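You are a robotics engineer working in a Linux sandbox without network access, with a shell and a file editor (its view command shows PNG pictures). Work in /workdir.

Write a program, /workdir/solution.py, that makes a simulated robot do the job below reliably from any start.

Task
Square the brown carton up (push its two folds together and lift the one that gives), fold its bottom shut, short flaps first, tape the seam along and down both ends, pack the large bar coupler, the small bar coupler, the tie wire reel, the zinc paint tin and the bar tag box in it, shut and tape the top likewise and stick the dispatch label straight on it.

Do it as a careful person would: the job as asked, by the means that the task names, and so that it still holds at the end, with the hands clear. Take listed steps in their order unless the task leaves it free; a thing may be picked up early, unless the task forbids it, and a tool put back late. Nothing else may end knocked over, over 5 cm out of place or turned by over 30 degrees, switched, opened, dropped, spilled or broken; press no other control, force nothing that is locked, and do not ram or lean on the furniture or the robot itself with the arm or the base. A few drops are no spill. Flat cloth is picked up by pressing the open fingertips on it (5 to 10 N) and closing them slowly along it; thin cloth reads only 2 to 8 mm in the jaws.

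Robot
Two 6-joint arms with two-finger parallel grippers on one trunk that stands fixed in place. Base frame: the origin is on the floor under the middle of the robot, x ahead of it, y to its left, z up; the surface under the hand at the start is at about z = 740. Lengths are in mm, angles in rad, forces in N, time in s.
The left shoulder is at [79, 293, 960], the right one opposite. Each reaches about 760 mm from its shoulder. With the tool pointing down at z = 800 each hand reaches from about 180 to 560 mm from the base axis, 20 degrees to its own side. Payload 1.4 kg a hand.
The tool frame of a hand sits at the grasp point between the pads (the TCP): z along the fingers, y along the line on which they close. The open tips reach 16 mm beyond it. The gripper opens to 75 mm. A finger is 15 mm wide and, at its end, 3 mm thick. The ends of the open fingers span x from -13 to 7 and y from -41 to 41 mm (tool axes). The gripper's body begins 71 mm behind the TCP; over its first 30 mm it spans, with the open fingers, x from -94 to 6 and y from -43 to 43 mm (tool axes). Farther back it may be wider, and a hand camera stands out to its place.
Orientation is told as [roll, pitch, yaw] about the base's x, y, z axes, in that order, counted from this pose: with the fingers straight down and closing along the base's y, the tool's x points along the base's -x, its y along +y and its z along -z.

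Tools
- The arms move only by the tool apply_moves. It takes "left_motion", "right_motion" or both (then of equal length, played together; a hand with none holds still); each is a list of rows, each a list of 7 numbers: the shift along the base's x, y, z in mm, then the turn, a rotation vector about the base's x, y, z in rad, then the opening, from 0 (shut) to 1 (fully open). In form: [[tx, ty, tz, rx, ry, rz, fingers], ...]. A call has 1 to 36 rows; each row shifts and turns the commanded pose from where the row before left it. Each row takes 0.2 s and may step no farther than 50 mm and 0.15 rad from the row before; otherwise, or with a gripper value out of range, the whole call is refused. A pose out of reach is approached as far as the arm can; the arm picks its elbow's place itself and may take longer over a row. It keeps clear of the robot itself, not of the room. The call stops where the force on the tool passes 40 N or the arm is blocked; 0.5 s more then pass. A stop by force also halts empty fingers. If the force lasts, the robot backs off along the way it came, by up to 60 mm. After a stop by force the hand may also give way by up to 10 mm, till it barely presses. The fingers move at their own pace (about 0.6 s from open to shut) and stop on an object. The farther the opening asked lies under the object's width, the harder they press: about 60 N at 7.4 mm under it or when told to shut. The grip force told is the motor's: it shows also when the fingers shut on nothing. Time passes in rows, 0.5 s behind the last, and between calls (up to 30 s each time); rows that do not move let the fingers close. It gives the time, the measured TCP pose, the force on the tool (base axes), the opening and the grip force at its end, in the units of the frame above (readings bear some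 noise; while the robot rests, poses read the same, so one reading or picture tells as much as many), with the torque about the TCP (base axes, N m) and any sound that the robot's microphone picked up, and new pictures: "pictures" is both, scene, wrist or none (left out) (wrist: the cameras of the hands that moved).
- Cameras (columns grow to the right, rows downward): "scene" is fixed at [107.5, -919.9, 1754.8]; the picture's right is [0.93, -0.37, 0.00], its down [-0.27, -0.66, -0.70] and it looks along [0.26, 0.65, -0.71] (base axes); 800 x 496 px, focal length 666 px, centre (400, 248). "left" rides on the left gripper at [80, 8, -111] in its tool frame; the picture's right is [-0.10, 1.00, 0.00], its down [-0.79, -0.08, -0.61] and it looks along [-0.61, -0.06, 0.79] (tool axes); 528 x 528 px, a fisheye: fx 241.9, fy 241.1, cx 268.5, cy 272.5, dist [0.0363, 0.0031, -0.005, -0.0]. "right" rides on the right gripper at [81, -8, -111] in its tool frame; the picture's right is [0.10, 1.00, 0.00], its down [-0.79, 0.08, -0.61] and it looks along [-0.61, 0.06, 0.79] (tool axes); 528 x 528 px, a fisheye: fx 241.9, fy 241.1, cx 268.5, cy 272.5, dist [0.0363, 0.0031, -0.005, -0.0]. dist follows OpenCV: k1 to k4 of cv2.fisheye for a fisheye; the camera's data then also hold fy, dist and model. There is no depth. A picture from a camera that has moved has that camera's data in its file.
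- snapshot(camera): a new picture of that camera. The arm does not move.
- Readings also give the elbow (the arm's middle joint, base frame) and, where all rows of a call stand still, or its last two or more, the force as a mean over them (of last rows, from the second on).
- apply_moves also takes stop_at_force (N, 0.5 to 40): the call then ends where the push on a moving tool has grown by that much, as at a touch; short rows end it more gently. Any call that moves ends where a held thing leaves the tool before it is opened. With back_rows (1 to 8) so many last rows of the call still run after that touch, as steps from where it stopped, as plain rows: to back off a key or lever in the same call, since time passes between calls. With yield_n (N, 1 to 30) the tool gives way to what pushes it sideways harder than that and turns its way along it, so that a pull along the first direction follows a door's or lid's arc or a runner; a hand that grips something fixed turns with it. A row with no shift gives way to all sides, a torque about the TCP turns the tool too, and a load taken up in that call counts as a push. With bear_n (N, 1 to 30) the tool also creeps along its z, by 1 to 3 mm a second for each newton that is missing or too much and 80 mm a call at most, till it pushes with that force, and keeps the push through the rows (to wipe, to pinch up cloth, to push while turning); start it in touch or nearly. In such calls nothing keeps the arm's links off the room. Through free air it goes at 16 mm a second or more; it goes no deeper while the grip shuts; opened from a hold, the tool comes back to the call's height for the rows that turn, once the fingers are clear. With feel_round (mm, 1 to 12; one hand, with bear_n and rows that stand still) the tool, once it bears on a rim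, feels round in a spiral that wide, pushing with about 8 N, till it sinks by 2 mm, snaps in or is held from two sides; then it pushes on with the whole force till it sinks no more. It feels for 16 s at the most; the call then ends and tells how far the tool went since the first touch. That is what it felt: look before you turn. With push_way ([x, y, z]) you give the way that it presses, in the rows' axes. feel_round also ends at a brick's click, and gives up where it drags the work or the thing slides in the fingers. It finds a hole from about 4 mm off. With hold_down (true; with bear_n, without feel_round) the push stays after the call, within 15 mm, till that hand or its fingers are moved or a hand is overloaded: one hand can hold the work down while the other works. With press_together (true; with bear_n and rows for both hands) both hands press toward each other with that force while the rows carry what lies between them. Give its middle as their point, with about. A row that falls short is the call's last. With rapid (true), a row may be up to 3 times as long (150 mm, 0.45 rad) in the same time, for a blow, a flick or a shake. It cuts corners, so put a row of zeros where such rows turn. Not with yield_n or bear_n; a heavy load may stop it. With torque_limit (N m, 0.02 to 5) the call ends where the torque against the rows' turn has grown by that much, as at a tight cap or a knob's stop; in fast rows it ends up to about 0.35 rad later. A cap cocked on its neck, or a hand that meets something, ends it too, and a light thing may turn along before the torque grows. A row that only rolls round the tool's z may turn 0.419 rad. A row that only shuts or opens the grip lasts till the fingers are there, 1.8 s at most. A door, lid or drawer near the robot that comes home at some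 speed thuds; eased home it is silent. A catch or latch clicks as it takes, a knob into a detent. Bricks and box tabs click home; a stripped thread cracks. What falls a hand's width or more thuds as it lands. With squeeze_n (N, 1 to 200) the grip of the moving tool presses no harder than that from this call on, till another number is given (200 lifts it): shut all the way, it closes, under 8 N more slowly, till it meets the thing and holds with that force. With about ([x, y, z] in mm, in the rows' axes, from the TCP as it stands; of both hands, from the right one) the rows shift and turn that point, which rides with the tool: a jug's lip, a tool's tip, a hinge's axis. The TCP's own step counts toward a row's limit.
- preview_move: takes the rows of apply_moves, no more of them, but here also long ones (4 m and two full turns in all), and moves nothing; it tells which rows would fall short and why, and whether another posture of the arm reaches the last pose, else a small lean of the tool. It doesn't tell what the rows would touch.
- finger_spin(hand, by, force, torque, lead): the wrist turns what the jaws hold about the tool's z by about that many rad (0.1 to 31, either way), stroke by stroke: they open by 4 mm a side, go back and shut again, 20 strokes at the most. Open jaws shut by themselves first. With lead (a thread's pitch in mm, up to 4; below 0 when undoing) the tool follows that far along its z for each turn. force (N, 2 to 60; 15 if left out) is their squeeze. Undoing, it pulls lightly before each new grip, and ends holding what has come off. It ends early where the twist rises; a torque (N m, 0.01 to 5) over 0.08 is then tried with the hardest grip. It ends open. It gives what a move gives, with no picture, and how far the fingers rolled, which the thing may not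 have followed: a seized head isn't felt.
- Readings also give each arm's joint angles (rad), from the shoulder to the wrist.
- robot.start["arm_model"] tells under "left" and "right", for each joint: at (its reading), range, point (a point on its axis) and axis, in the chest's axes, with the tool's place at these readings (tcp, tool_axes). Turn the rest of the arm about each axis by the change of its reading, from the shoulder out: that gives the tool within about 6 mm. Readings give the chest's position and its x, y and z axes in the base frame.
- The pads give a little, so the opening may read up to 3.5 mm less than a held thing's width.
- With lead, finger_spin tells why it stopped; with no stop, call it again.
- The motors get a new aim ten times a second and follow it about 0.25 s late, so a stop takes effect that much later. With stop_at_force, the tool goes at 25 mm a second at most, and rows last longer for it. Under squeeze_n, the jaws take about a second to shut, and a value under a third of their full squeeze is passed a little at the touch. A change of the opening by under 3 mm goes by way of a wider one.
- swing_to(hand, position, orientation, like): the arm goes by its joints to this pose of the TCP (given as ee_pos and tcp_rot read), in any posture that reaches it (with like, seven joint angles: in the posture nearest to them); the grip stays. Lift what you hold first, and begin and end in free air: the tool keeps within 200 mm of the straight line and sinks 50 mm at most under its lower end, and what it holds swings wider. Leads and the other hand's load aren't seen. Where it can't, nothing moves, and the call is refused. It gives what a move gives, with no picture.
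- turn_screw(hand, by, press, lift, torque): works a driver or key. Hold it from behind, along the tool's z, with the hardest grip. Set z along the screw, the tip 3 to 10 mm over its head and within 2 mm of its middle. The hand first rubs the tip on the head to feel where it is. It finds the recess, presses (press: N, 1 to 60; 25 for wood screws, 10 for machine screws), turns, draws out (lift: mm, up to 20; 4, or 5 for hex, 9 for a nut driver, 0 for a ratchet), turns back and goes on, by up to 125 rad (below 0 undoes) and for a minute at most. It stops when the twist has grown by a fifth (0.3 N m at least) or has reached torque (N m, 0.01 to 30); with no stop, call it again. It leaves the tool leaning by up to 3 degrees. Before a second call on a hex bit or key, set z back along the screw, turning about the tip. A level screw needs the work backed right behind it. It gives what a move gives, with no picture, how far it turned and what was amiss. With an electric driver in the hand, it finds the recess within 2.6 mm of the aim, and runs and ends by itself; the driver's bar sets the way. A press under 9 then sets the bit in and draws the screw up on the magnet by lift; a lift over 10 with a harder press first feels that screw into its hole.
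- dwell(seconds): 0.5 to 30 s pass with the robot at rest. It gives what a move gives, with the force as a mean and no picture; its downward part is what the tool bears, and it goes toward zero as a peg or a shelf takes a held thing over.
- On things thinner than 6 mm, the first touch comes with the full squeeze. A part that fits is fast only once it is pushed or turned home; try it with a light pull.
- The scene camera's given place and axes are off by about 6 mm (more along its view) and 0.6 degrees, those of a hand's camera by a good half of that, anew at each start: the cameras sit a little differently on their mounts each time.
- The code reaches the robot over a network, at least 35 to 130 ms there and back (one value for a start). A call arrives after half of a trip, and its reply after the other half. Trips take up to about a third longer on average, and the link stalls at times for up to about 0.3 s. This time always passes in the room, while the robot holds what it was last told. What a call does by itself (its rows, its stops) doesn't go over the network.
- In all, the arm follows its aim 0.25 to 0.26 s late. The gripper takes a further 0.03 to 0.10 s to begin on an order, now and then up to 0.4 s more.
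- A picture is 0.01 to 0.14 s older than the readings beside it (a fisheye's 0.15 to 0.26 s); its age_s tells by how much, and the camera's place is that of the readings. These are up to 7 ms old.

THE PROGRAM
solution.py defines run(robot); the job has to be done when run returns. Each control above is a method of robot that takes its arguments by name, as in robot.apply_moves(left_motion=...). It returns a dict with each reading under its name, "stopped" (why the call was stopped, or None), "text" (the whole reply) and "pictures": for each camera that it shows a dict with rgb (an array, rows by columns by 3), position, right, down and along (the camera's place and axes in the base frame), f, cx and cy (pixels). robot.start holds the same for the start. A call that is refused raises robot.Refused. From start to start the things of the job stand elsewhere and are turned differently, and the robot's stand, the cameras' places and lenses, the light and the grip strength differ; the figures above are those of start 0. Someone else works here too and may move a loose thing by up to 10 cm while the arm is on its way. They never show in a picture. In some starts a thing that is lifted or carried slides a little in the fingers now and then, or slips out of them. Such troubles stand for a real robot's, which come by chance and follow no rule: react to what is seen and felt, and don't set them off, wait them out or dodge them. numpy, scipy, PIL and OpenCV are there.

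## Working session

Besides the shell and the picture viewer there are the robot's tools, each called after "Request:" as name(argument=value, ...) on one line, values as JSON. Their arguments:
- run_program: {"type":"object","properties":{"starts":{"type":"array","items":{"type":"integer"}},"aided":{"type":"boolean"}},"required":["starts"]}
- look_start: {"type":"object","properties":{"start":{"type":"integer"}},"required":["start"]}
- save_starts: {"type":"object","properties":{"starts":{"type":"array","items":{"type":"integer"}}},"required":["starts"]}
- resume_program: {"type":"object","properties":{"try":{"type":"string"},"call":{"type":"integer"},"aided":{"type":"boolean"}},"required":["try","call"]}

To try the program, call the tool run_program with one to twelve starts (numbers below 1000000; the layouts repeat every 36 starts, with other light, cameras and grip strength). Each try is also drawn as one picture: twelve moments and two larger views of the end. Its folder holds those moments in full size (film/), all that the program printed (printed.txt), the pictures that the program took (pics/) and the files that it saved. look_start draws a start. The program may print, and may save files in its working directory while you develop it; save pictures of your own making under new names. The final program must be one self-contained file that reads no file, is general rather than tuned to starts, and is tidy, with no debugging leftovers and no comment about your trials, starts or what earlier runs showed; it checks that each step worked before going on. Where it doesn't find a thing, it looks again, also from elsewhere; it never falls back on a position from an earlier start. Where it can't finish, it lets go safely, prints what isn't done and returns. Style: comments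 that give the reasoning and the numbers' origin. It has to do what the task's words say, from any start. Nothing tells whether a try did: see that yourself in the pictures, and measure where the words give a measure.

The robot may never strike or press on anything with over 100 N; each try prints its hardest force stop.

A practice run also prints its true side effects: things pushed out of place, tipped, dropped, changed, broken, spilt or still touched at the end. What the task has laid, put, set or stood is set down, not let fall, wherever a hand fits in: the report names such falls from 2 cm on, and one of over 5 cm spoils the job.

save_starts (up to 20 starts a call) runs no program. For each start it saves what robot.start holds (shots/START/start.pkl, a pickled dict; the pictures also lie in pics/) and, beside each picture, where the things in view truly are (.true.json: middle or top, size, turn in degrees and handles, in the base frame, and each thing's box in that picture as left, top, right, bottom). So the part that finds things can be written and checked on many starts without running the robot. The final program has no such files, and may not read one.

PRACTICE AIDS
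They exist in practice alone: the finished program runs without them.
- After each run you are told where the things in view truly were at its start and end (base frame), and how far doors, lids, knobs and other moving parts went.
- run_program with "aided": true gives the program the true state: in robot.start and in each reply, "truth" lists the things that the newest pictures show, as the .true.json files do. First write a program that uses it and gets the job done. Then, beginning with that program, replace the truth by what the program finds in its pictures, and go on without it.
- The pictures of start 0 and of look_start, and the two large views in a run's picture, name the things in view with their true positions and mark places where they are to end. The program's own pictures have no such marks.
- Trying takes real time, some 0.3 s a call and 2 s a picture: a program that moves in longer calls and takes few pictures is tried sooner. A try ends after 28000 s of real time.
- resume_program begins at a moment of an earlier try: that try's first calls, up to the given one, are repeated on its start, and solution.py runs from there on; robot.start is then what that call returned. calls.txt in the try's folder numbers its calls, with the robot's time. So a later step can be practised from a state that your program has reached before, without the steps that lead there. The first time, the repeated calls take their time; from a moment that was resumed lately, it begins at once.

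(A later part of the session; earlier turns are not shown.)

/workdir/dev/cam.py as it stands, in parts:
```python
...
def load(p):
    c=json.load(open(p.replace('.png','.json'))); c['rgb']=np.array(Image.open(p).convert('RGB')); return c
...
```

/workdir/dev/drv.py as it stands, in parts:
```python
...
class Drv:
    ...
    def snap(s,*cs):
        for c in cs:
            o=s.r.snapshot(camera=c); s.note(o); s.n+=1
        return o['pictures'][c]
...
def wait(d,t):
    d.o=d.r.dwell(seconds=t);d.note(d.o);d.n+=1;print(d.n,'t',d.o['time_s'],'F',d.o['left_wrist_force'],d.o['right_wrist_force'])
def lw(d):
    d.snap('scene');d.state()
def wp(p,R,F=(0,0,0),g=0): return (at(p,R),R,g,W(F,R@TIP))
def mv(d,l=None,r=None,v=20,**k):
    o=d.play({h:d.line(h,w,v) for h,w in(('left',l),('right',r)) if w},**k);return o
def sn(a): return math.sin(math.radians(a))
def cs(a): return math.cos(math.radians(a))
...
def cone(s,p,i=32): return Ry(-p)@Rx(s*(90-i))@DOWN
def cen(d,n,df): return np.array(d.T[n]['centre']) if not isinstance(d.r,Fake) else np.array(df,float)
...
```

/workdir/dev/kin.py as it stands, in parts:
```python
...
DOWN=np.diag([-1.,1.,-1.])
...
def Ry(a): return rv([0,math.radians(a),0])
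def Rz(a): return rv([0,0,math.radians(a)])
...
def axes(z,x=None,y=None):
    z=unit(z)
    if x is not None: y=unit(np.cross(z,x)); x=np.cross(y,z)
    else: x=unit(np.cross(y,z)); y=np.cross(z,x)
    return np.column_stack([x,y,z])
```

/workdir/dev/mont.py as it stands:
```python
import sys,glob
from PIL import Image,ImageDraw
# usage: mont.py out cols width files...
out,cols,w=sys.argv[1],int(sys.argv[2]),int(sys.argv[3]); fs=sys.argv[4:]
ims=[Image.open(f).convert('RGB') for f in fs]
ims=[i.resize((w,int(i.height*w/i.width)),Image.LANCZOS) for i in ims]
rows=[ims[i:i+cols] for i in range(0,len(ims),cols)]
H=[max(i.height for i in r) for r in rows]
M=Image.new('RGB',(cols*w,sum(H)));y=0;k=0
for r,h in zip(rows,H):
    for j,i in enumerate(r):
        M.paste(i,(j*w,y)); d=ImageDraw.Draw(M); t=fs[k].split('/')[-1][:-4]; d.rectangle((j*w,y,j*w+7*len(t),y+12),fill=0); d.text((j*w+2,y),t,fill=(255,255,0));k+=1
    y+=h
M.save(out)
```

```bash
cd /workdir; cat dev/kin.py dev/cam.py dev/drv.py dev/mk.sh dev/last.sh
```

```text
import numpy as np, math, time, pickle
from scipy.spatial.transform import Rotation as Rot
DOWN=np.diag([-1.,1.,-1.])
def rv(v): return Rot.from_rotvec(np.asarray(v,float)).as_matrix()
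def Rx(a): return rv([math.radians(a),0,0])
def Ry(a): return rv([0,math.radians(a),0])
def Rz(a): return rv([0,0,math.radians(a)])
def logR(R): return Rot.from_matrix(R).as_rotvec()
def rpyR(r): return Rot.from_euler('xyz',r).as_matrix()@DOWN
def Rrpy(R): return Rot.from_matrix(R@DOWN).as_euler('xyz')
SIDE={'left':1.0,'right':-1.0}
QLO=np.array([-2.583,-1.535,0.035,-1.535,0.035,-2.059]); QHI=np.array([3.019,2.059,3.054,1.535,3.106,2.059])
UPPER,FORE,FORE_BEND,WRIST,HAND,CRANK,CHEST=264.0,252.24,0.2402,74.0,166.2,44.1,960.0
def _ry(a):
    c,s=math.cos(a),math.sin(a); return np.array([[c,0,s],[0,1,0],[-s,0,c]])
def _rz(a):
    c,s=math.cos(a),math.sin(a); return np.array([[c,-s,0],[s,c,0],[0,0,1]])
def _rx(a):
    c,s=math.cos(a),math.sin(a); return np.array([[1,0,0],[0,c,-s],[0,s,c]])
def chain(h,q):
    s=-SIDE[h]
    A=_rz(s*q[0]); p1=np.array([60,300*SIDE[h],CHEST])+20*A[:,0]
    p2=p1+UPPER*(A@_ry(q[1]))[:,2]
    p3=p2+FORE*(A@_ry(q[1]+q[2]-FORE_BEND))[:,2]
    B=A@_ry(q[1]+q[2]+q[3]); p4=p3+WRIST*B[:,2]
    R=B@_rx(s*(q[4]-math.pi/2))@_rz(s*q[5])
    return p1,p2,p3,p4,p4+HAND*R[:,2]+CRANK*R[:,0],R,B
def fk(h,q): return chain(h,q)[4:6]
def ik(h,p,R):
    s=-SIDE[h]
    w=np.asarray(p,float)-HAND*R[:,2]-CRANK*R[:,0]-[60,300*SIDE[h],CHEST]
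    az=math.atan2(w[1],w[0]); L=_rz(-az)@R
    pitch=math.atan2(L[0,2],L[2,2])
    if pitch<-0.8: pitch+=2*math.pi
    lean=-math.asin(max(-1,min(1,L[1,2])))
    M=_rx(-lean)@_ry(-pitch)@L; roll=math.atan2(M[1,0],M[0,0])
    r=math.hypot(w[0],w[1])-20-WRIST*math.sin(pitch); z=w[2]-WRIST*math.cos(pitch)
    c=(r*r+z*z-UPPER**2-FORE**2)/(2*UPPER*FORE)
    if abs(c)>1: return None
    e=math.acos(c)
    q1=math.atan2(r,z)-math.atan2(FORE*math.sin(e),UPPER+FORE*c)
    q2=e+FORE_BEND
    return np.array([s*az,q1,q2,pitch-q1-q2,math.pi/2+s*lean,s*roll])
def margin(h,p,R):
    q=ik(h,p,R)
    if q is None: return -1.0
    return float(min((q-QLO).min(),(QHI-q).min(),q[2]-FORE_BEND-0.2))
def unit(v):
    v=np.asarray(v,float); return v/np.linalg.norm(v)
def axes(z,x=None,y=None):
    z=unit(z)
    if x is not None: y=unit(np.cross(z,x)); x=np.cross(y,z)
    else: x=unit(np.cross(y,z)); y=np.cross(z,x)
    return np.column_stack([x,y,z])
import numpy as np, cv2, json, pickle
from PIL import Image
def project(c,P):
    P=np.asarray(P,float); d=P-np.asarray(c['position'])
    x=d@np.asarray(c['right']); y=d@np.asarray(c['down']); z=d@np.asarray(c['along'])
    if c.get('model')=='fisheye':
        r=np.hypot(x,y)+1e-9; t=np.arctan2(r,z); k=c['dist']
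        td=t*(1+k[0]*t**2+k[1]*t**4+k[2]*t**6+k[3]*t**8)
        return np.stack([c['cx']+c['f']*td*x/r, c['cy']+c['fy']*td*y/r],-1)
    z=np.where(z>1,z,1e-3)
    return np.stack([c['cx']+c['f']*x/z, c['cy']+c['f']*y/z],-1)
def ray(c,uv):
    uv=np.asarray(uv,float)
    x=(uv[...,0]-c['cx'])/c['f']; y=(uv[...,1]-c['cy'])/c.get('fy',c['f'])
    if c.get('model')=='fisheye':
        td=np.hypot(x,y)+1e-9; t=td.copy(); k=c['dist']
        for _ in range(10): t=td/(1+k[0]*t**2+k[1]*t**4+k[2]*t**6+k[3]*t**8)
        v=np.stack([np.sin(t)*x/td,np.sin(t)*y/td,np.cos(t)],-1)
    else:
        v=np.stack([x,y,np.ones_like(x)],-1); v/=np.linalg.norm(v,axis=-1,keepdims=True)
    return v@np.array([c['right'],c['down'],c['along']])
def onz(c,uv,z):
    d=ray(c,uv); p=np.asarray(c['position']); return p+d*((z-p[2])/d[...,2])[...,None]
def ortho(c,x0,x1,y0,y1,z,s=1.0):
    X,Y=np.meshgrid(np.arange(x1,x0,-s),np.arange(y1,y0,-s),indexing='ij')
    uv=project(c,np.stack([X,Y,np.full_like(X,z)],-1)).astype(np.float32)
    return cv2.remap(c['rgb'],uv[...,0],uv[...,1],cv2.INTER_CUBIC)
def load(p):
    c=json.load(open(p.replace('.png','.json'))); c['rgb']=np.array(Image.open(p).convert('RGB')); return c
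def tri(obs):
    A=np.zeros((3,3));b=np.zeros(3)
    for c,uv in obs:
        d=ray(c,uv);M=np.eye(3)-np.outer(d,d);A+=M;b+=M@np.asarray(c['position'])
    return np.linalg.solve(A,b)
np.set_printoptions(precision=1,suppress=True,linewidth=200)
HANDS=('left','right')
def grav(h,q):
    def U(q):
        p1,p2,p3,p4,p,R,B=chain(h,q)
        return 9.81e-3*(1.47*(p1+p2)[2]/2+0.98*(p2+p3)[2]/2+0.47*(p3+0.8*(p4-p3))[2]+0.4*(p4+20*R[:,2])[2]+0.6*(p4+80*R[:,2])[2])
    return -np.array([(U(q+1e-5*e)-U(q))/1e-5 for e in np.eye(6)])
CAL={'right':(np.radians([0.27,-0.42,0.06,-0.4,1.13,1.03]),np.array([0.37,0.79,0.81])*1.745,np.radians([-0.06,-0.57,0.22])),
     'left':(np.radians([0.28,0.19,-0.61,0.96,-1.0,0.87]),np.array([4.89,2.36,-1.11])*1.745,np.radians([0.21,-0.73,0.3]))}
def dq(h,q): return CAL[h][0]+math.radians(0.14)*grav(h,q)*[0,.3,.6,1,0,0]
def toread(h,p,R):
    q=ik(h,p-CAL[h][1],rv(-CAL[h][2])@R)
    if q is None: raise ValueError(f'unreachable {h} {p}')
    return fk(h,q-dq(h,q))
def totrue(h,p,R):
    q=ik(h,p,R); p,R=fk(h,q+dq(h,q)); return p+CAL[h][1],rv(CAL[h][2])@R
KJ=np.array([80,80,80,10,10,10.])
def jac(h,q):
    p,R=fk(h,q); J=np.zeros((6,6))
    for i in range(6):
        p1,R1=fk(h,q+1e-5*np.eye(6)[i]); J[:3,i]=(p1-p)/1e-5/1000; J[3:,i]=logR(R1@R.T)/1e-5
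    return J
Z6=np.zeros(6)
def W(F,r=(0,0,0)):
    F=np.array(F,float); return np.r_[F,np.cross(np.array(r)/1000,F)]
def tocmd(h,p,R,w):
    q=ik(h,p-CAL[h][1],rv(-CAL[h][2])@R)
    if q is None: raise ValueError(f'unreachable {h} {p}')
    return fk(h,q-dq(h,q)+jac(h,q).T@w/KJ)
class Drv:
    def __init__(s,robot):
        s.r=robot; s.o=robot.start; s.P={};s.R={};s.G={}; s.W={}; s.T={}; s.n=0; s.log=[]
        for h in HANDS: s.sync(h); s.G[h]=min(1,max(0,s.o[h+'_finger_gap']/75)) if s.o[h+'_finger_force']<3 else 0
        if 'INIT' in globals():
            s.P,s.R,s.W,s.G=[{h:np.array(v) if isinstance(v,list) else v for h,v in x.items()} for x in INIT[:4]]; s.n=INIT[4]; s.T=INIT[5]; s.log=[{}]*s.n
        s.note(s.o)
    def note(s,o):
        for t in o.get('truth',[]) or []: s.T[t['name'].replace('brown carton ','')]=t
        s.log.append({k:v for k,v in o.items() if k not in('pictures',)})
        s.log[-1]['drv']=[{h:np.array(v).tolist() for h,v in x.items()} for x in(s.P,s.R,s.W,s.G)]+[len(s.log)-1,dict(s.T)]
    def save(s): pickle.dump(s.log,open('log.pkl','wb'))
    def pose(s,h): return totrue(h,np.array(s.o[h+'_ee_pos']),rpyR(s.o[h+'_tcp_rot']))
    def sync(s,h): s.P[h],s.R[h]=s.pose(h); s.W[h]=Z6
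    def snap(s,*cs):
        for c in cs:
            o=s.r.snapshot(camera=c); s.note(o); s.n+=1
        return o['pictures'][c]
    def play(s,paths,tag='',**k):
        n=max(len(v) for v in paths.values())
        for h in paths: paths[h]=list(paths[h])+[paths[h][-1]]*(n-len(paths[h]))
        for h in paths:
            m=min(margin(h,*tocmd(h,p,R,w)) for p,R,g,w in paths[h])
            if m<0: print('!! margin',tag,h,m,ik(h,*paths[h][-1][:2]))
        for i in range(0,n,36):
            a={}
            for h,pa in paths.items():
                rows=[]
                for p,R,g,w in pa[i:i+36]:
                    p0,R0=tocmd(h,s.P[h],s.R[h],s.W[h]);p1,R1=tocmd(h,p,R,w); s.W[h]=w; rows.append([*map(float,p1-p0),*map(float,logR(R1@R0.T)),float(g)]); s.P[h],s.R[h],s.G[h]=p,R,g
                a[h+'_motion']=rows
            s.o=o=s.r.apply_moves(**a,**k); s.note(o); s.n+=1
            odd={x:y for x,y in o.items() if x not in('stopped','text','time_s','truth','pictures','chest position','chest axes') and not x.startswith(('left_','right_')) and 'joints allow' not in x and 'stop' not in x}
            if odd or o['stopped']: print('   **',o['stopped'],odd)
            if o['stopped']: break
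        for h in paths:
            p,R=s.pose(h)
            print(f'{s.n} {tag} {h[0]} tip',I(p+R@TIP),'e',I(p-s.P[h]),I(np.degrees(logR(R@s.R[h].T))),'F',I(o[h+'_wrist_force']),*(['gap',o[h+'_finger_gap']] if 0<o[h+'_finger_gap']<74 else []))
            if o['stopped'] or any('out of reach' in x for x in o): s.sync(h); s.log.pop(); s.note(o)
        return o
    def line(s,h,ways,v=30,w=0.12):
        out=[];p0,R0,g0,f0=s.P[h],s.R[h],s.G[h],s.W[h]
        for wy in ways:
            p,R,g,f=(list(wy)+[None,None,None])[:4]; f=f0 if f is None else f
            p=p0 if p is None else np.array(p,float); R=R0 if R is None else R; g=g0 if g is None else g
            r=logR(R@R0.T); n=int(max(1,np.ceil(np.linalg.norm(p-p0)/v),np.ceil((np.linalg.norm(r)+np.linalg.norm(f-f0)*0.03)/w)))
            out+=[(p0+(p-p0)*t,rv(r*t)@R0,g,f0+(f-f0)*t) for t in np.arange(1,n+1)/n]; p0,R0,g0,f0=p,R,g,f
        return out
    def jline(s,h,p,R,g=None,v=35,w=0.12):
        q0=ik(h,s.P[h],s.R[h]);q1=ik(h,p,R); g=s.G[h] if g is None else g
        n=1
        while True:
            ps=[fk(h,q0+(q1-q0)*t) for t in np.arange(n+1)/n]
            if all(np.linalg.norm(a[0]-b[0])<=v and np.linalg.norm(logR(a[1]@b[1].T))<=w for a,b in zip(ps,ps[1:])): break
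            n+=1
        return [(a,b,g,s.W[h]) for a,b in ps[1:]]
    def go(s,h,p=None,R=None,g=None,v=30,tag='',**k): return s.play({h:s.line(h,[(p,R,g)],v)},tag,**k)
    def jgo(s,h,p,R,g=None,tag='',**k): return s.play({h:s.jline(h,np.array(p,float),R,g)},tag,**k)
    def rel(s,h,d,**k): return s.go(h,s.P[h]+np.array(d,float),**k)
    def state(s):
        c=s.T.get('brown carton',{})
        cur={t['name'].replace('brown carton ','') for t in s.log[-1].get('truth',[])}
        print('      carton',c.get('centre'),c.get('yaw'),c.get('tilt'),' '.join(f"{''.join(w[0] for w in n.split())}={t['now']:.{1 if 'wall' in n else 0}f}{'' if n in cur else '?'}" for n,t in sorted(s.T.items(),key=lambda a:a[0].split()[::-1]) if 'now' in t))

class Fake:
    """dry run: kinematics only"""
    def __init__(s,start): s.start=dict(start); s.o=dict(start)
    def apply_moves(s,**k):
        o=dict(s.o)
        for h in HANDS:
            p=np.array(o[h+'_ee_pos']);R=rpyR(o[h+'_tcp_rot'])
            for r in k.get(h+'_motion',[]):
                assert np.linalg.norm(r[:3])<50 and np.linalg.norm(r[3:6])<0.15,r
                p=p+r[:3];R=rv(r[3:6])@R
            o[h+'_ee_pos']=p;o[h+'_tcp_rot']=Rrpy(R)
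        s.o=o;return o
    def snapshot(s,camera): return {'pictures':{camera:None}}
    def dwell(s,seconds): return s.o
def run(robot):
    import sys,io
    so=sys.stdout; sys.stdout=f=open('out.txt','w')
    d=Drv(robot)
    try: exp(d)
    except SystemExit: print('ABORT')
    finally:
        d.save(); f.close(); sys.stdout=so
TIP=np.array([-1,0,16.])
def at(p,R,t=TIP): return np.array(p,float)-R@t
def tip(d,h): p,R=d.pose(h); return p+R@TIP
def tips(d): print('      tips',tip(d,'left'),tip(d,'right'))
def wait(d,t):
    d.o=d.r.dwell(seconds=t);d.note(d.o);d.n+=1;print(d.n,'t',d.o['time_s'],'F',d.o['left_wrist_force'],d.o['right_wrist_force'])
def lw(d):
    d.snap('scene');d.state()
def wp(p,R,F=(0,0,0),g=0): return (at(p,R),R,g,W(F,R@TIP))
def mv(d,l=None,r=None,v=20,**k):
    o=d.play({h:d.line(h,w,v) for h,w in(('left',l),('right',r)) if w},**k);return o
def sn(a): return math.sin(math.radians(a))
def cs(a): return math.cos(math.radians(a))
def I(v): return ','.join(f'{x:.0f}' for x in v)
def cone(s,p,i=32): return Ry(-p)@Rx(s*(90-i))@DOWN
def cen(d,n,df): return np.array(d.T[n]['centre']) if not isinstance(d.r,Fake) else np.array(df,float)
def need(d,ok):
    if not isinstance(d.r,Fake) and not ok(): d.snap('left','right'); raise SystemExit
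def ang(d,n): return d.T[n]['now']
#!/bin/bash
# mk.sh exp.py [run-dir call] : build solution.py and dry-run it for reach
cd /workdir; cat dev/kin.py dev/drv.py $1 > solution.py
cd tmp; python3 - $2 $3 <<'P'
import sys,runpy,pickle
if len(sys.argv)>2:
    L=pickle.load(open(f'/workdir/runs/{sys.argv[1]}/log.pkl','rb'))[:int(sys.argv[2])+1]; st=dict([o for o in L if 'left_ee_pos' in o][-1]); st.pop('drv',0)
    open('/workdir/solution.py','a').write('INIT='+repr(L[-1]['drv'])+'\n')
else: st=pickle.load(open('/workdir/runs/009_start4/log.pkl','rb'))[0]
m=runpy.run_path('/workdir/solution.py')
m['run'](m['Fake'](st))
P
grep '!!' out.txt; echo built
#!/bin/bash
cd /workdir/runs; r=$(ls | tail -1); echo $r; cat $r/out.txt; cd $r/pics; python3 /workdir/dev/mont.py /workdir/tmp/a.png ${1:-4} ${2:-420} $(ls *.png | grep -v ^000 | tail -n ${3:-12})
```

```bash
cd /workdir; cat dev/p9.py dev/p10.py dev/p12.py dev/p13.py dev/p14.py dev/p15.py dev/p6.py dev/p7.py
```

```text
def lw(d):
    d.snap('scene');d.state(); return d.T.get('left wall',{}).get('now',0)
def exp(d):
    RL=Rx(-33)@Ry(-10)@DOWN; RR=Rx(33)@Ry(-10)@DOWN; X=432
    def wp(p,R,F=(0,0,0)): return (at(p,R),R,0,W(F,R@TIP))
    def both(l,r,v=20,**k): 
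        o=d.play({'left':d.line('left',[l],v),'right':d.line('right',[r],v)},**k);tips(d);return o
    d.play({'left':d.jline('left',at([X,-5,820],RL),RL,0),'right':d.jline('right',at([X,-455,820],RR),RR,0)})
    both(wp([X,-5,748],RL),wp([X,-455,748],RR))
    both(wp([X,-5,740],RL,(0,0,-3)),wp([X,-455,740],RR,(0,0,-3)),4)
    zl=tip(d,'left')[2];zr=tip(d,'right')[2]
    z=zr+7
    both(wp([X,-22,zl],RL,(0,0,-1)),wp([X,-450,z],RR),5)
    for i in range(2):
        z+=zr+7-tip(d,'right')[2]
        both(wp([X,-24,zl],RL,(0,0,-1)),wp([X,-446+4*i,z],RR),5)
    both(wp([X,-26,zl],RL,(0,-3,-2)),wp([X,-432,z],RR,(0,3,0)),5);lw(d)
    both(wp([X,-26,zl],RL,(0,-6,-3)),wp([X,-432,z],RR,(0,6,0)),5);lw(d)
    for f in(6,9,12,15,18,21):
        both(wp([X,-26,zl],RL,(0,-f,-3)),wp([X,-432,z+25],RR,(0,f,.5-f*.075)),5);wait(d,1)
        if lw(d)>6: break
    d.snap('left','right')
def lw(d):
    d.snap('scene');d.state(); return d.T.get('left wall',{}).get('now',0)
def exp(d):
    RL=Rx(-33)@Ry(-10)@DOWN; RR=Rx(33)@Ry(-10)@DOWN; X=432
    def wp(p,R,F=(0,0,0)): return (at(p,R),R,0,W(F,R@TIP))
    def both(l,r,v=20,**k): 
        o=d.play({'left':d.line('left',l,v),'right':d.line('right',r,v)},**k);tips(d);return o
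    def arc(t,f):
        t=math.radians(t); C=np.array([X,-262-170*math.cos(t),743.5+170*math.sin(t)]); u=unit([X,-25,743.5]-C)
        return wp([X,-26,738],Rx(-max(0,math.degrees(t)-88))@RL,(0,-f*u[1]*.7,-2)),wp(C,Rx(math.degrees(t)*.1)@RR,u*f)
    t0=11
    for t,f in((20,8),(35,6),(50,5),(70,4),(90,4),(105,4),(120,4)):
        w=[arc(x,f) for x in np.linspace(t0,t,4)[1:]];t0=t
        both([a for a,b in w],[b for a,b in w],8);wait(d,1);lw(d)
    d.snap('left','right')
def cone(s,p,i=32): return Ry(-p)@Rx(s*(90-i))@DOWN
def exp(d):
    X=432
    def A(a,f=2.5,up=1.5): return wp([X,-265+240*cs(a),741+240*sn(a)],Rx(-33-a*.5)@Ry(-10)@DOWN,(0,-f,up))
    C=lambda F:wp([X,-262,914],Rx(40)@Ry(-10)@DOWN,F)
    mv(d,[A(0,2.5,0)],[C((0,0,-5))]);lw(d)
    for a in(15,30,48):
        mv(d,[A(x,2.5-a*.02,1.5-a*.02) for x in np.linspace(a-12,a,5)],v=10);lw(d)
    mv(d,[A(x,1,0) for x in np.linspace(45,3,12)],v=12);lw(d)
    mv(d,[wp([X,5,830],cone(-1,60))],[wp([X,-275,935],cone(1,40))]);lw(d)
    mv(d,None,[wp([X,-310,920],cone(1,50)),wp([X,-300,830],cone(1,60))]);lw(d)
def cone(s,p,i=32): return Ry(-p)@Rx(s*(90-i))@DOWN
def exp(d):
    def H(x,z,p,f,up=.55,o=0): return wp([x,-44+o,z],cone(-1,p),(0,-f,up)),wp([x+3,-290-o,z],cone(1,p),(0,f,up))
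    def go(*h,v=12): mv(d,[a for a,b in h],[b for a,b in h],v=v);lw(d)
    go(H(424,828,60,0,0,6))
    go(H(424,828,60,1,0),H(424,828,60,2,0),H(424,828,60,2.5,0))
    def T(a): return H(424-min(a,55)*.8+max(0,a-55)*1.5,740+172*sn(a)+88*cs(a),60-max(0,a-45)*.7,2.5)
    for a in(20,45,70,90): go(*[T(x) for x in np.linspace(a-15,a,4)])
    go(H(432,908,28,2.5,0),H(432,908,28,0,0,0),H(432,908,28,0,0,25));d.snap('left','right')
def lev(s,p,i=40): return Ry(50-p)@axes(cone(s,50,i)[:,2],y=[0,0,s])
def exp(d):
    X=432
    def A(a,f=2.5,up=1.5): return wp([X,-265+240*cs(a),741+240*sn(a)],Rx(-33-a*.6)@Ry(-10)@DOWN,(0,-f,up))
    C=lambda F:wp([X,-262,914],Rx(40)@Ry(-10)@DOWN,F)
    mv(d,[A(0,2.5,0)],[C((0,0,-5))])
    mv(d,[A(a,2.5-a*.02,1.5-a*.01) for a in np.linspace(3,50,18)],v=14);lw(d)
    mv(d,[A(x,1,0) for x in np.linspace(47,2,16)],v=22)
    mv(d,[wp([X,-5,790],lev(-1,50))],[wp([X,-296,910],Rx(40)@Ry(-10)@DOWN,(0,0,-.5)),wp([X,-325,930],cone(1,30))],v=8)
    mv(d,None,[wp([X,-365,910],lev(1,50)),wp([X,-355,850],lev(1,50)),wp([X,-320,790],lev(1,50))]);lw(d)
    l,r=cen(d,'left wall',[460,-30,828]),cen(d,'right wall',[460,-274,828]);need(d,lambda:ang(d,'right wall')>68);l[1]+=8;r[1]+=8;print(l,r)
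    def H(x,z,p,f,up=.55,o=0): return wp([l[0]+x,l[1]+o,z],lev(-1,p),(0,-f,up)),wp([r[0]+x,r[1]-o,z],lev(1,p),(0,f,up))
    def go(*h,v=12): mv(d,[a for a,b in h],[b for a,b in h],v=v);lw(d)
    go(H(-35,779,55,0,0,8))
    go(H(-35,779,55,1,0),H(-35,779,55,2,0),H(-35,779,55,2.5,0))
    def T(a): return H(-35-min(a,65)*.95+max(0,a-65)*3,740+172*sn(a)+38*cs(a),55-min(a,50)*.6,2.5)
    for a in(20,45,70,90): go(*[T(x) for x in np.linspace(a-15,a,4)])
    need(d,lambda:d.T['brown carton']['tilt']>80)
    go(H(-22,908,25,2.5,0),H(-22,908,25,0,0,0),H(-22,908,25,0,0,25))
    l,r=cen(d,'left wall',[440,-30,876]),cen(d,'right wall',[440,-274,876]);print(l,r)
    def S(a,f=0,o=0):
        out=[]
        for s,c in((-1,l),(1,r)):
            R=Rz(s*(70 if s<0 else 65))@Ry(-(65-max(0,a-60)*.42))@DOWN
            n=np.array([0,s*cs(a),-sn(a)])
            out.append(wp(np.array([c[0],c[1]+2*s,923.5])+60*np.array([0,s*sn(a),cs(a)])-n*(5+o),R,n*f))
        return out
    go(S(0,0,25),v=25)
    for a in(30,60,90,125): go(*[S(x) for x in np.linspace(a-25,a,4)]);wait(d,1)
    go(S(100),S(70,0,10));d.snap('left','right')
def lev(s,p,i=40): return Ry(50-p)@axes(cone(s,50,i)[:,2],y=[0,0,s])
def exp(d):
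    def H(x,a,f,up=.55,o=0,dz=0):
        z=740+172*sn(a)+45*cs(a)+dz;p=55-min(a,50)*.6;e=12
        return wp([460+x-e*sn(a),-37+o,z-e*cs(a)-2],lev(-1,p),(0,-f,up)),wp([463+x+e*sn(a),-280-o,z+e*cs(a)],lev(1,p),(0,f,up))
    def go(*h,v=12): mv(d,[a for a,b in h],[b for a,b in h],v=v);lw(d)
    go(H(-35,0,0,0,12))
    go(H(-35,0,1,0),H(-35,0,2,0),H(-35,0,3,0))
    def T(a): return H(-35-min(a,65)*.95+max(0,a-65)*3,a,3)
    for a in(20,45,70,90):
        go(*[T(x) for x in np.linspace(a-15,a,4)]);need(d,lambda:d.T['brown carton']['tilt']>a-35)
    need(d,lambda:d.T['brown carton']['tilt']>75)
    go(H(-22,90,3,0,dz=-4),H(-22,90,0,0,0,-4),H(-22,90,0,0,25))
    l,r=cen(d,'left wall',[440,-30,876]),cen(d,'right wall',[440,-274,876]);print(l,r)
    def S(a,f=0,o=0):
        out=[]
        for s,c in((-1,l),(1,r)):
            R=Rz(s*(70 if s<0 else 65))@Ry(-(65-max(0,a-60)*.42))@DOWN
            n=np.array([0,s*cs(a),-sn(a)])
            out.append(wp(np.array([c[0],c[1]+2*s,923.5])+60*np.array([0,s*sn(a),cs(a)])-n*(5+o),R,n*f))
        return out
    go(S(0,0,25),v=25)
    for a in(30,60,90,125): go(*[S(x) for x in np.linspace(a-25,a,4)]);wait(d,1)
    go(S(100),S(70,0,10));d.snap('left','right')
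def exp(d):
    G=Rz(-158)@DOWN
    RL=axes([0.2,-1,-0.05],x=[0,0,-1]);RL=Rz(-70)@Ry(-50)@DOWN
    d.play({'right':d.jline('right',np.array([464,-595,860.]),G,.7),'left':d.jline('left',np.array([380,0,900.]),RL,1)});d.snap('right')
    d.go('right',[464,-595,760],v=15);d.snap('right');print(d.T.get('red tape gun'))
    d.go('right',g=0);wait(d,1);print(d.o['right_ft_torque']);d.snap('right');print(d.T.get('red tape gun'))
    d.go('right',[464,-595,850],v=10);wait(d,1);print(d.o['right_ft_torque']);d.snap('right');print(d.T.get('red tape gun'))
    N=Ry(-90)@DOWN
    d.jgo('right',[500,-450,1030],Rx(-70)@N);d.snap('right');print(d.o['right_ft_torque'],d.T.get('red tape gun'))
    d.jgo('right',[470,-330,1030],N);d.snap('right','left','scene');print(d.o['right_ft_torque'],d.T.get('red tape gun'))
    print(d.T.keys())
N=Ry(-90)@DOWN
ROL=np.array([185,34,-7.]); COM=np.array([62,-15,0.])
def gp(c,psi,F=(0,0,0),yaw=0):
    R=Rz(yaw)@Rx(psi-90)@N
    return (np.array(c,float)-R@ROL,R,0,W([0,0,4.0],R@COM)+W(F,R@ROL))
def rol(d):
    p,R=d.pose('right'); print('     roller',p+R@ROL,'T',d.o['right_ft_torque'])
def tr(d,*c):
    d.snap('scene'); print('     ',[(t['name'],t['centre'],t['yaw'],t['tilt']) for t in d.log[-1].get('truth',[]) if 'tape' in t['name'] or t['name']=='brown carton'])
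def exp(d):
    X=545
    d.play({'right':d.line('right',[gp([X,-380,830],70)]),'left':d.jline('left',np.array([400,160,900.]),Rz(-60)@Ry(-30)@DOWN)});rol(d)
    for ps,f in((85,6),(85,16),(55,14)):
        F=(0,0,-f)
        d.play({'right':d.line('right',[gp([X,-330,790],ps)],v=20)+[gp([X,-330,z],ps) for z in(780,772,766,762)]+[gp([X,-330,760],ps,np.array(F)*t) for t in(.25,.5,.75,1,1,1,1,1)]});rol(d)
        d.play({'right':d.line('right',[gp([X,-240,760],ps,F)],v=6)});rol(d)
        d.play({'right':d.line('right',[gp([X,-240,760],ps),gp([X,-180,800],ps)],v=10)});rol(d);tr(d)
    d.play({'right':d.line('right',[gp([540,-150,830],70,yaw=40),gp([520,-110,800],70,yaw=78)],v=20)});rol(d)
    F=(0,0,-8)
    d.play({'right':d.line('right',[gp([520,-110,762],70,yaw=78),gp([520,-110,760],70,F,yaw=78)],v=8)});rol(d)
    d.play({'right':d.line('right',[gp([410,-100,760],70,F,yaw=78)],v=6)});rol(d);tr(d)
    d.play({'right':d.line('right',[gp([410,-100,760],70,yaw=78),gp([410,-100,800],70,yaw=78),gp([460,-220,830],70,yaw=50)],v=10)});rol(d);tr(d)
```

View /workdir/start0/pics/000_scene.png

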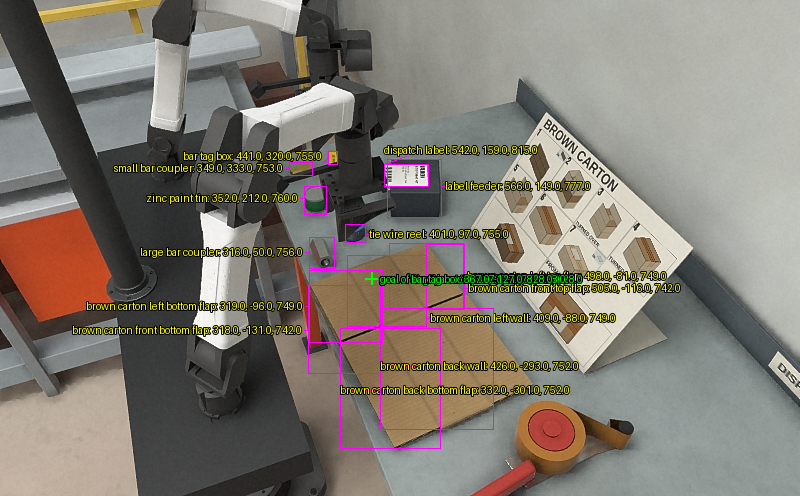

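```bash
cd /workdir; ls runs/029_start4 runs/029_start4/pics runs/029_start4/film; cat runs/029_start4/out.txt; python3 - <<'P'
import pickle
L=pickle.load(open('runs/029_start4/log.pkl','rb'))
print(len(L))
for n,t in L[-1]['drv'][5].items(): print(n,t)
P
```

```text
runs/029_start4:
calls.txt
film
film.png
log.pkl
out.txt
pics
printed.txt
solution.py

runs/029_start4/film:
00_38s.png
01_43s.png
02_49s.png
03_55s.png
04_60s.png
05_61s.png
06_65s.png
07_67s.png
08_69s.png
09_70s.png
10_72s.png
11_72s.png

runs/029_start4/pics:
060_scene.json
060_scene.png
062_scene.json
062_scene.png
064_scene.json
064_scene.png
066_scene.json
066_scene.png
068_scene.json
068_scene.png
070_scene.json
070_scene.png
072_scene.json
072_scene.png
074_scene.json
074_scene.png
075_left.json
075_left.png
076_right.json
076_right.png
47  l tip 424,-35,827 e 0,3,-0 0,0,-0 F -1,2,0
47  r tip 426,-298,825 e -1,-2,-3 0,0,-0 F 0,-2,0
      carton [460.0, -154.0, 742.0] -89.0 0 bbf=0 fbf=0 lbf=0 rbf=-0 btf=0 ftf=0? ltf=0 rtf=-0 bw=99.1 lw=80.9 rw=80.9
49  l tip 422,-44,832 e -1,-0,4 -0,-0,-1 F 0,1,-1
49  r tip 425,-289,827 e -2,1,-1 1,1,0 F 0,-2,-1
      carton [461.0, -151.0, 742.0] -89.0 0 bbf=0 fbf=0 lbf=0 rbf=-0 btf=0 ftf=0? ltf=0 rtf=-0 bw=99.0 lw=81.0 rw=81.0
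51  l tip 410,-43,881 e 2,1,-0 -0,-0,-0 F 1,2,-1
51  r tip 409,-287,881 e -2,3,-1 1,0,0 F 0,-2,-2
      carton [419.0, -154.0, 785.0] -90.0 17 bbf=0 fbf=0 lbf=0 rbf=-0 btf=0 ftf=0? ltf=0 rtf=-0 bw=99.3 lw=80.8 rw=80.8
53  l tip 391,-44,924 e 3,0,0 -0,-0,-0 F 0,2,-0
53  r tip 391,-288,925 e -0,2,1 0,0,-0 F 0,-2,-1
      carton [366.0, -156.0, 828.0] -90.0 37 bbf=0? fbf=0 lbf=0 rbf=-0 btf=0? ftf=0? ltf=0 rtf=-0 bw=99.3 lw=80.8 rw=80.8
55  l tip 403,-46,937 e 1,-2,5 -1,-1,-1 F -0,3,0
55  r tip 405,-290,937 e -0,0,5 1,-1,-0 F -1,-2,-1
      carton [356.0, -159.0, 850.0] -88.0 51 bbf=0 fbf=0? lbf=0 rbf=-0 btf=0? ftf=0? ltf=0 rtf=-0 bw=99.1 lw=80.9 rw=80.9
57  l tip 439,-47,931 e 6,-3,18 -2,-3,-0 F -1,3,1
57  r tip 440,-290,922 e 4,0,10 2,-2,-1 F -2,0,1
      carton [373.0, -162.0, 857.0] -88.0 64 bbf=0? fbf=0 lbf=0 rbf=-0 btf=0? ftf=0? ltf=0 rtf=-0 bw=96.2 lw=83.8 rw=83.8
59  l tip 434,-19,906 e 2,0,-2 0,0,0 F 3,-1,-0
59  r tip 434,-315,908 e -1,0,-0 0,-0,0 F -2,2,-0
      carton [461.0, -155.0, 876.0] -86.0 90 bbf=0? fbf=0 lbf=0 rbf=-0 btf=0? ftf=1 ltf=0 rtf=-0 bw=96.2? lw=82.1 rw=82.1
63
brown carton {'name': 'brown carton', 'centre': [461.0, -155.0, 876.0], 'size': [240.0, 101.0, 4.0], 'yaw': -86.0, 'tilt': 90, 'foot_top_z': [826.0, 927.0]}
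large bar coupler {'name': 'large bar coupler', 'centre': [297.0, 89.0, 756.0], 'size': [37.0, 60.0, 32.0], 'yaw': -177.0, 'tilt': 0, 'foot_top_z': [740.0, 772.0]}
inside {'name': 'brown carton inside', 'top': [547.0, -149.0, 921.0], 'size': [228.0, 158.0], 'yaw': -86.0}
small bar coupler {'name': 'small bar coupler', 'centre': [340.0, 220.0, 753.0], 'size': [30.0, 50.0, 26.0], 'yaw': -120.0, 'tilt': 0, 'foot_top_z': [740.0, 766.0]}
tie wire reel {'name': 'tie wire reel', 'centre': [488.0, 22.0, 755.0], 'size': [56.0, 56.0, 30.0], 'yaw': 95.0, 'tilt': 0, 'foot_top_z': [740.0, 770.0]}
zinc paint tin {'name': 'zinc paint tin', 'centre': [362.0, 138.0, 760.0], 'size': [52.0, 52.0, 40.0], 'yaw': 86.0, 'tilt': 0, 'foot_top_z': [740.0, 780.0]}
bar tag box {'name': 'bar tag box', 'centre': [444.0, 137.0, 755.0], 'size': [75.0, 45.0, 30.0], 'yaw': 88.0, 'tilt': 0, 'foot_top_z': [740.0, 770.0]}
dispatch label {'name': 'dispatch label', 'centre': [605.0, 70.0, 815.0], 'size': [76.0, 114.0, 0.0], 'yaw': -90.0, 'tilt': 0, 'foot_top_z': [814.0, 816.0]}
left bottom flap {'name': 'brown carton left bottom flap', 'centre': [539.0, -39.0, 966.0], 'handles': [[566.0, -41.0, 1001.0]], 'moves': 'turns', 'axis': [1.0, -0.07, 0.0], 'pivot': [539.0, -39.0, 923.0], 'now': 0.0, 'shut_open': [90.0, 0.0]}
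front bottom flap {'name': 'brown carton front bottom flap', 'centre': [461.0, -155.0, 970.0], 'handles': [[458.0, -116.0, 1005.0]], 'moves': 'turns', 'axis': [-0.07, 1.0, 0.0], 'pivot': [461.0, -155.0, 927.0], 'now': 0.3, 'shut_open': [90.0, 0.0]}
left wall {'name': 'brown carton left wall', 'centre': [539.0, -39.0, 876.0], 'moves': 'turns', 'axis': [0.0, 0.0, 1.0], 'pivot': [624.0, -46.0, 876.0], 'now': 82.1, 'shut_open': [90.0, 0.0]}
label feeder {'name': 'label feeder', 'centre': [631.0, 70.0, 777.0], 'size': [120.0, 118.0, 75.0], 'yaw': -90.0, 'tilt': 0, 'foot_top_z': [740.0, 815.0]}
back bottom flap {'name': 'brown carton back bottom flap', 'centre': [431.0, -177.0, 1032.0], 'handles': [[410.0, -216.0, 1060.0]], 'moves': 'turns', 'axis': [0.03, -1.0, 0.03], 'pivot': [458.0, -177.0, 999.0], 'now': 0.1, 'shut_open': [90.0, 0.0]}
left top flap {'name': 'brown carton left top flap', 'centre': [539.0, -39.0, 787.0], 'handles': [[539.0, -39.0, 752.0]], 'moves': 'turns', 'axis': [-1.0, 0.07, 0.0], 'pivot': [539.0, -39.0, 830.0], 'now': 0.0, 'shut_open': [90.0, 0.0]}
back wall {'name': 'brown carton back wall', 'centre': [529.0, -175.0, 933.0], 'moves': 'turns', 'axis': [-0.44, -0.01, 0.9], 'pivot': [531.0, -295.0, 932.0], 'now': 96.2, 'shut_open': [90.0, 0.0]}
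front top flap {'name': 'brown carton front top flap', 'centre': [461.0, -155.0, 783.0], 'handles': [[462.0, -155.0, 748.0]], 'moves': 'turns', 'axis': [0.07, -1.0, 0.0], 'pivot': [461.0, -155.0, 826.0], 'now': 0.9, 'shut_open': [90.0, 0.0]}
red tape gun {'name': 'red tape gun', 'centre': [504.0, -571.0, 769.0], 'size': [307.0, 125.0, 58.0], 'yaw': 10.0, 'tilt': 0, 'foot_top_z': [740.0, 798.0], 'handles': [[415.0, -604.0, 769.0]]}
back top flap {'name': 'brown carton back top flap', 'centre': [558.0, -177.0, 923.0], 'handles': [[592.0, -177.0, 913.0]], 'moves': 'turns', 'axis': [0.0, 1.0, -0.03], 'pivot': [517.0, -176.0, 935.0], 'now': 0.1, 'shut_open': [90.0, 0.0]}
right wall {'name': 'brown carton right wall', 'centre': [556.0, -282.0, 876.0], 'moves': 'turns', 'axis': [0.0, 0.0, 1.0], 'pivot': [471.0, -275.0, 876.0], 'now': 82.1, 'shut_open': [90.0, 0.0]}
right bottom flap {'name': 'brown carton right bottom flap', 'centre': [555.0, -282.0, 966.0], 'handles': [[528.0, -280.0, 1001.0]], 'moves': 'turns', 'axis': [-1.0, 0.07, 0.0], 'pivot': [555.0, -282.0, 923.0], 'now': -0.0, 'shut_open': [90.0, 0.0]}
right top flap {'name': 'brown carton right top flap', 'centre': [555.0, -282.0, 787.0], 'handles': [[555.0, -282.0, 752.0]], 'moves': 'turns', 'axis': [1.0, -0.07, 0.0], 'pivot': [555.0, -282.0, 830.0], 'now': -0.0, 'shut_open': [90.0, 0.0]}
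```

```bash
cd /workdir; python3 dev/mont.py tmp/a.png 2 800 runs/029_start4/pics/074_scene.png runs/029_start4/film/11_72s.png; ls pics tmp | head -60; tail -5 runs/029_start4/calls.txt
```

```text
pics:

tmp:
a.png
b.png
cal.pkl
k.py
lay.pkl
log.pkl
m0.png
m1.png
m2.png
out.txt
58 70.2 s snapshot
59 71.9 s apply_moves
60 72.0 s snapshot
61 72.1 s snapshot
62 72.2 s snapshot
```

View /workdir/tmp/a.png

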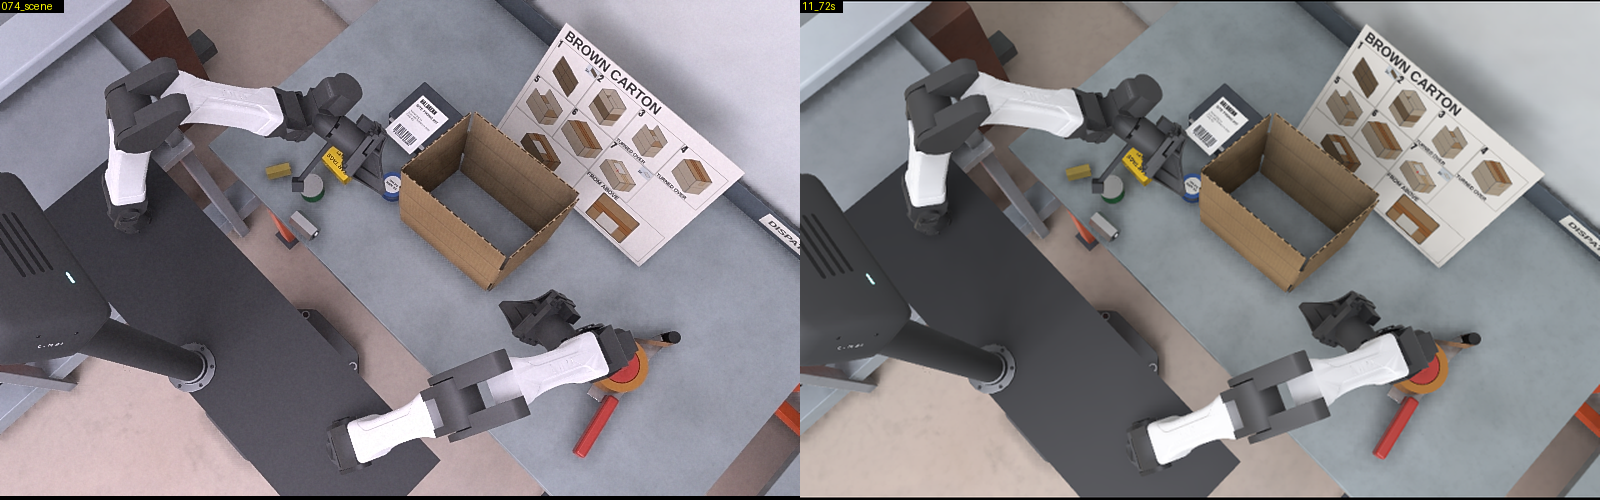

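```bash
cd /workdir; cat > dev/p16.py <<'E'
def lev(s,p,i=40): return Ry(50-p)@axes(cone(s,50,i)[:,2],y=[0,0,s])
def exp(d):
    def go(*h,v=12): mv(d,[a for a,b in h],[b for a,b in h],v=v);lw(d)
    def H(x,f,o=0,up=0,sk=9): return wp([x-sk,-39+o,876],lev(-1,50),(0,-f,up)),wp([x+sk,-282-o,876],lev(1,50),(0,f,up))
    go(H(500,0,25),H(547,0,15),v=25)
    go(H(547,1),H(547,2.5),H(547,2.5,0,.4))
    go(H(450,2.5,0,.4,0))
    go(H(450,0,0,0,0),H(450,0,25,0,0))
    l,r=cen(d,'left wall',[450,-39,876]),cen(d,'right wall',[450,-282,876]);print(l,r)
    def S(a,f=0,o=0):
        out=[]
        for s,c in((-1,l),(1,r)):
            R=Rz(s*(70 if s<0 else 65))@Ry(-(65-max(0,a-60)*.42))@DOWN
            n=np.array([0,s*cs(a),-sn(a)])
            out.append(wp(np.array([c[0],c[1]+2*s,923.5])+60*np.array([0,s*sn(a),cs(a)])-n*(5+o),R,n*f))
        return out
    go(S(0,0,25),v=25)
    for a in(30,60,90): go(*[S(x) for x in np.linspace(a-25,a,4)]);wait(d,1)
    go(S(60),S(30,0,10))
    go(S(60),S(80),S(100),S(110),S(125));wait(d,1)
    go(S(100),S(70),S(40,0,10));d.snap('left','right')
E
bash dev/mk.sh dev/p16.py 029_start4 60
```

```text
built
```

Request:
resume_program(try="029_start4", call=60, aided=true)

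```text
start 4: the program ran to its end; ended at 104 s after 28 calls; force stops 0; side effects: none; picture: runs/034_start4/film.png
truly, at the start (base frame, mm): brown carton middle [460.0, -145.0, 742.0], turned -90.0 degrees; large bar coupler middle [297.0, 89.0, 756.0], turned -177.0 degrees; brown carton inside top [415.0, -145.0, 828.0], turned -90.0 degrees; small bar coupler middle [340.0, 220.0, 753.0], turned -120.0 degrees; tie wire reel middle [488.0, 22.0, 755.0], turned 95.0 degrees; zinc paint tin middle [362.0, 138.0, 760.0], turned 86.0 degrees; bar tag box middle [444.0, 137.0, 755.0], turned 88.0 degrees; dispatch label middle [605.0, 70.0, 815.0], turned -90.0 degrees; brown carton left bottom flap middle [370.0, -110.0, 749.0], turned to 0.0 degrees (shut 90.0, open 0.0); brown carton front bottom flap middle [366.0, -145.0, 742.0], turned to 0.0 degrees (shut 90.0, open 0.0); brown carton left wall middle [460.0, -110.0, 749.0], turned to 2.0 degrees (shut 90.0, open 0.0); label feeder middle [631.0, 70.0, 777.0], turned -90.0 degrees; brown carton back bottom flap middle [366.0, -315.0, 752.0], turned to 0.0 degrees (shut 90.0, open 0.0); brown carton left top flap middle [550.0, -110.0, 749.0], turned to 0.0 degrees (shut 90.0, open 0.0); brown carton back wall middle [460.0, -315.0, 752.0], turned to 178.0 degrees (shut 90.0, open 0.0); brown carton front top flap middle [554.0, -145.0, 742.0], turned to 0.0 degrees (shut 90.0, open 0.0)
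truly, at the end (base frame, mm): brown carton middle [366.0, -171.0, 876.0], turned -82.0 degrees; large bar coupler middle [297.0, 89.0, 756.0], turned -177.0 degrees; brown carton inside top [452.0, -159.0, 921.0], turned -82.0 degrees; small bar coupler middle [340.0, 220.0, 753.0], turned -120.0 degrees; tie wire reel middle [488.0, 22.0, 755.0], turned 95.0 degrees; zinc paint tin middle [362.0, 138.0, 760.0], turned 86.0 degrees; bar tag box middle [444.0, 137.0, 755.0], turned 88.0 degrees; dispatch label middle [605.0, 70.0, 815.0], turned -90.0 degrees; brown carton left bottom flap middle [439.0, -75.0, 950.0], turned to 52.0 degrees (shut 90.0, open 0.0); brown carton right bottom flap middle [466.0, -245.0, 945.0], turned to 60.4 degrees (shut 90.0, open 0.0); brown carton left wall middle [435.0, -42.0, 876.0], turned to 87.6 degrees (shut 90.0, open 0.0); brown carton right wall middle [470.0, -283.0, 876.0], turned to 87.6 degrees (shut 90.0, open 0.0); brown carton front bottom flap middle [365.0, -171.0, 970.0], turned to -1.5 degrees (shut 90.0, open 0.0); brown carton back bottom flap middle [540.0, -153.0, 970.0], turned to -1.4 degrees (shut 90.0, open 0.0); brown carton back wall middle [539.0, -153.0, 876.0], turned to 92.4 degrees (shut 90.0, open 0.0); brown carton left top flap middle [435.0, -42.0, 787.0], turned to 0.0 degrees (shut 90.0, open 0.0)
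truly, parts that move: brown carton left bottom flap turns from 90 (shut) to 0 (open) degrees: 0 at the start, 0 to 95.4 on the way, 52 at the end; brown carton front bottom flap turns from 90 (shut) to 0 (open) degrees: 0 at the start, -3.7 to 0.3 on the way, -1.5 at the end; brown carton left wall turns from 90 (shut) to 0 (open) degrees: 2 at the start, 2 to 87.8 on the way, 87.6 at the end; brown carton back bottom flap turns from 90 (shut) to 0 (open) degrees: 0 at the start, -5.9 to 0.1 on the way, -1.4 at the end; brown carton left top flap turns from 90 (shut) to 0 (open) degrees: 0 at the start, 0 to 0 on the way, 0 at the end; brown carton back wall turns from 90 (shut) to 0 (open) degrees: 178 at the start, 92.2 to 178 on the way, 92.4 at the end; brown carton front top flap turns from 90 (shut) to 0 (open) degrees: 0 at the start, 0 to 0.9 on the way, 0.9 at the end; brown carton right wall turns from 90 (shut) to 0 (open) degrees: 80.9 at the start, 75.8 to 87.8 on the way, 87.6 at the end
```

```bash
cd /workdir; bash dev/last.sh 4 420 12
```

```text
034_start4
61  l tip 539,-24,877 e 1,-0,1 0,-0,0 F -2,1,0
61  r tip 554,-297,878 e -2,0,2 0,-0,0 F -1,-0,1
      carton [461.0, -155.0, 876.0] -86.0 90 bbf=0? fbf=0? lbf=0 rbf=-0 btf=0? ftf=1? ltf=0 rtf=-0 bw=97.9 lw=82.1 rw=82.1
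63  l tip 539,-36,879 e 1,3,3 -0,-0,-0 F -1,3,-0
63  r tip 557,-284,876 e 1,-2,0 0,-0,-0 F 0,-3,-1
      carton [462.0, -154.0, 877.0] -86.0 90 bbf=0? fbf=0 lbf=0 rbf=-0 btf=0? ftf=1? ltf=0 rtf=-0 bw=97.9 lw=82.1 rw=82.1
65  l tip 454,-37,878 e 4,2,2 -0,-1,0 F 1,2,-0
65  r tip 453,-283,877 e 2,-1,1 0,0,-0 F -0,-1,-0
      carton [352.0, -149.0, 876.0] -83.0 90 bbf=0 fbf=0? lbf=0 rbf=-0 btf=0? ftf=1? ltf=0 rtf=-0 bw=104.0 lw=76.0 rw=76.0
67  l tip 452,-14,876 e 2,0,-0 -0,0,0 F 1,-0,1
67  r tip 450,-307,876 e -0,0,0 -0,0,0 F -1,1,1
      carton [351.0, -149.0, 876.0] -83.0 90 bbf=0? fbf=0 lbf=0 rbf=-0 btf=0? ftf=1? ltf=0 rtf=-0 bw=104.2 lw=75.8 rw=75.8
[423. -38. 876.] [ 453. -280.  876.]
69  l tip 424,-9,979 e 1,1,-4 0,1,0 F -1,1,-1
69  r tip 452,-310,982 e -1,-2,-2 1,0,-0 F 1,-2,-0
      carton [351.0, -149.0, 876.0] -83.0 90 bbf=0 fbf=0 lbf=0 rbf=-0 btf=0? ftf=1? ltf=0 rtf=-0 bw=104.2? lw=75.8 rw=75.8
71  l tip 427,-55,982 e 3,11,4 1,-0,1 F -2,4,1
71  r tip 461,-267,980 e 7,-15,2 -2,-2,-2 F 0,-4,2
      carton [357.0, -153.0, 876.0] -83.0 90 bbf=-1 fbf=-1 lbf=14 rbf=14 btf=0? ftf=1? ltf=0? rtf=-0 bw=102.9 lw=77.1 rw=77.1
73 t 87.8 F [-1.5, 4.7, 1.9] [0.4, -4.4, 2.6]
74  l tip 435,-80,973 e 12,10,15 -0,-2,2 F -0,6,4
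74  r tip 471,-251,971 e 16,-22,13 -3,-5,-3 F -0,-7,4
      carton [367.0, -164.0, 876.0] -82.0 90 bbf=-4 fbf=-3 lbf=33 rbf=36 btf=0? ftf=1? ltf=0? rtf=-0 bw=99.1 lw=80.9 rw=80.9
76 t 90.9 F [-1.4, 5.4, 3.0] [-0.2, -7.2, 4.4]
77  l tip 444,-97,961 e 20,3,31 -3,-5,2 F -2,6,5
77  r tip 476,-239,954 e 22,-21,25 -2,-7,-2 F -3,-7,6
      carton [373.0, -173.0, 876.0] -82.0 91 bbf=-6 fbf=-4 lbf=49 rbf=58 btf=0? ftf=1? ltf=0? rtf=-0 bw=95.9 lw=84.1 rw=84.1
79 t 94.1 F [0.0, 5.8, 5.2] [-1.5, -6.3, 5.9]
80  l tip 424,-58,978 e 1,-1,-4 0,0,0 F 1,-1,1
80  r tip 452,-262,983 e -1,-1,-0 -0,-0,-0 F 0,2,-1
      carton [356.0, -170.0, 876.0] -82.0 90 bbf=-2 fbf=-1 lbf=25 rbf=30 btf=0? ftf=1? ltf=0 rtf=-0? bw=93.1 lw=86.9 rw=86.9
82  l tip 435,-103,920 e 11,-10,26 -4,-4,0 F 0,-0,3
82  r tip 462,-220,906 e 8,5,13 3,-3,1 F -1,2,2
      carton [367.0, -171.0, 876.0] -82.0 90 bbf=-2 fbf=-2 lbf=95 rbf=110 btf=0? ftf=1? ltf=0? rtf=-0 bw=92.2 lw=87.8 rw=87.8
84 t 100.9 F [0.2, 0.1, 3.8] [-1.3, 0.7, 2.3]
85  l tip 422,-68,976 e -1,-1,-3 0,0,0 F 2,-1,0
85  r tip 451,-250,978 e -2,1,-1 -0,-0,0 F -1,0,-0
      carton [366.0, -171.0, 876.0] -82.0 90 bbf=-1 fbf=-2 lbf=52 rbf=60 btf=0? ftf=1? ltf=0 rtf=-0? bw=92.4 lw=87.6 rw=87.6
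```

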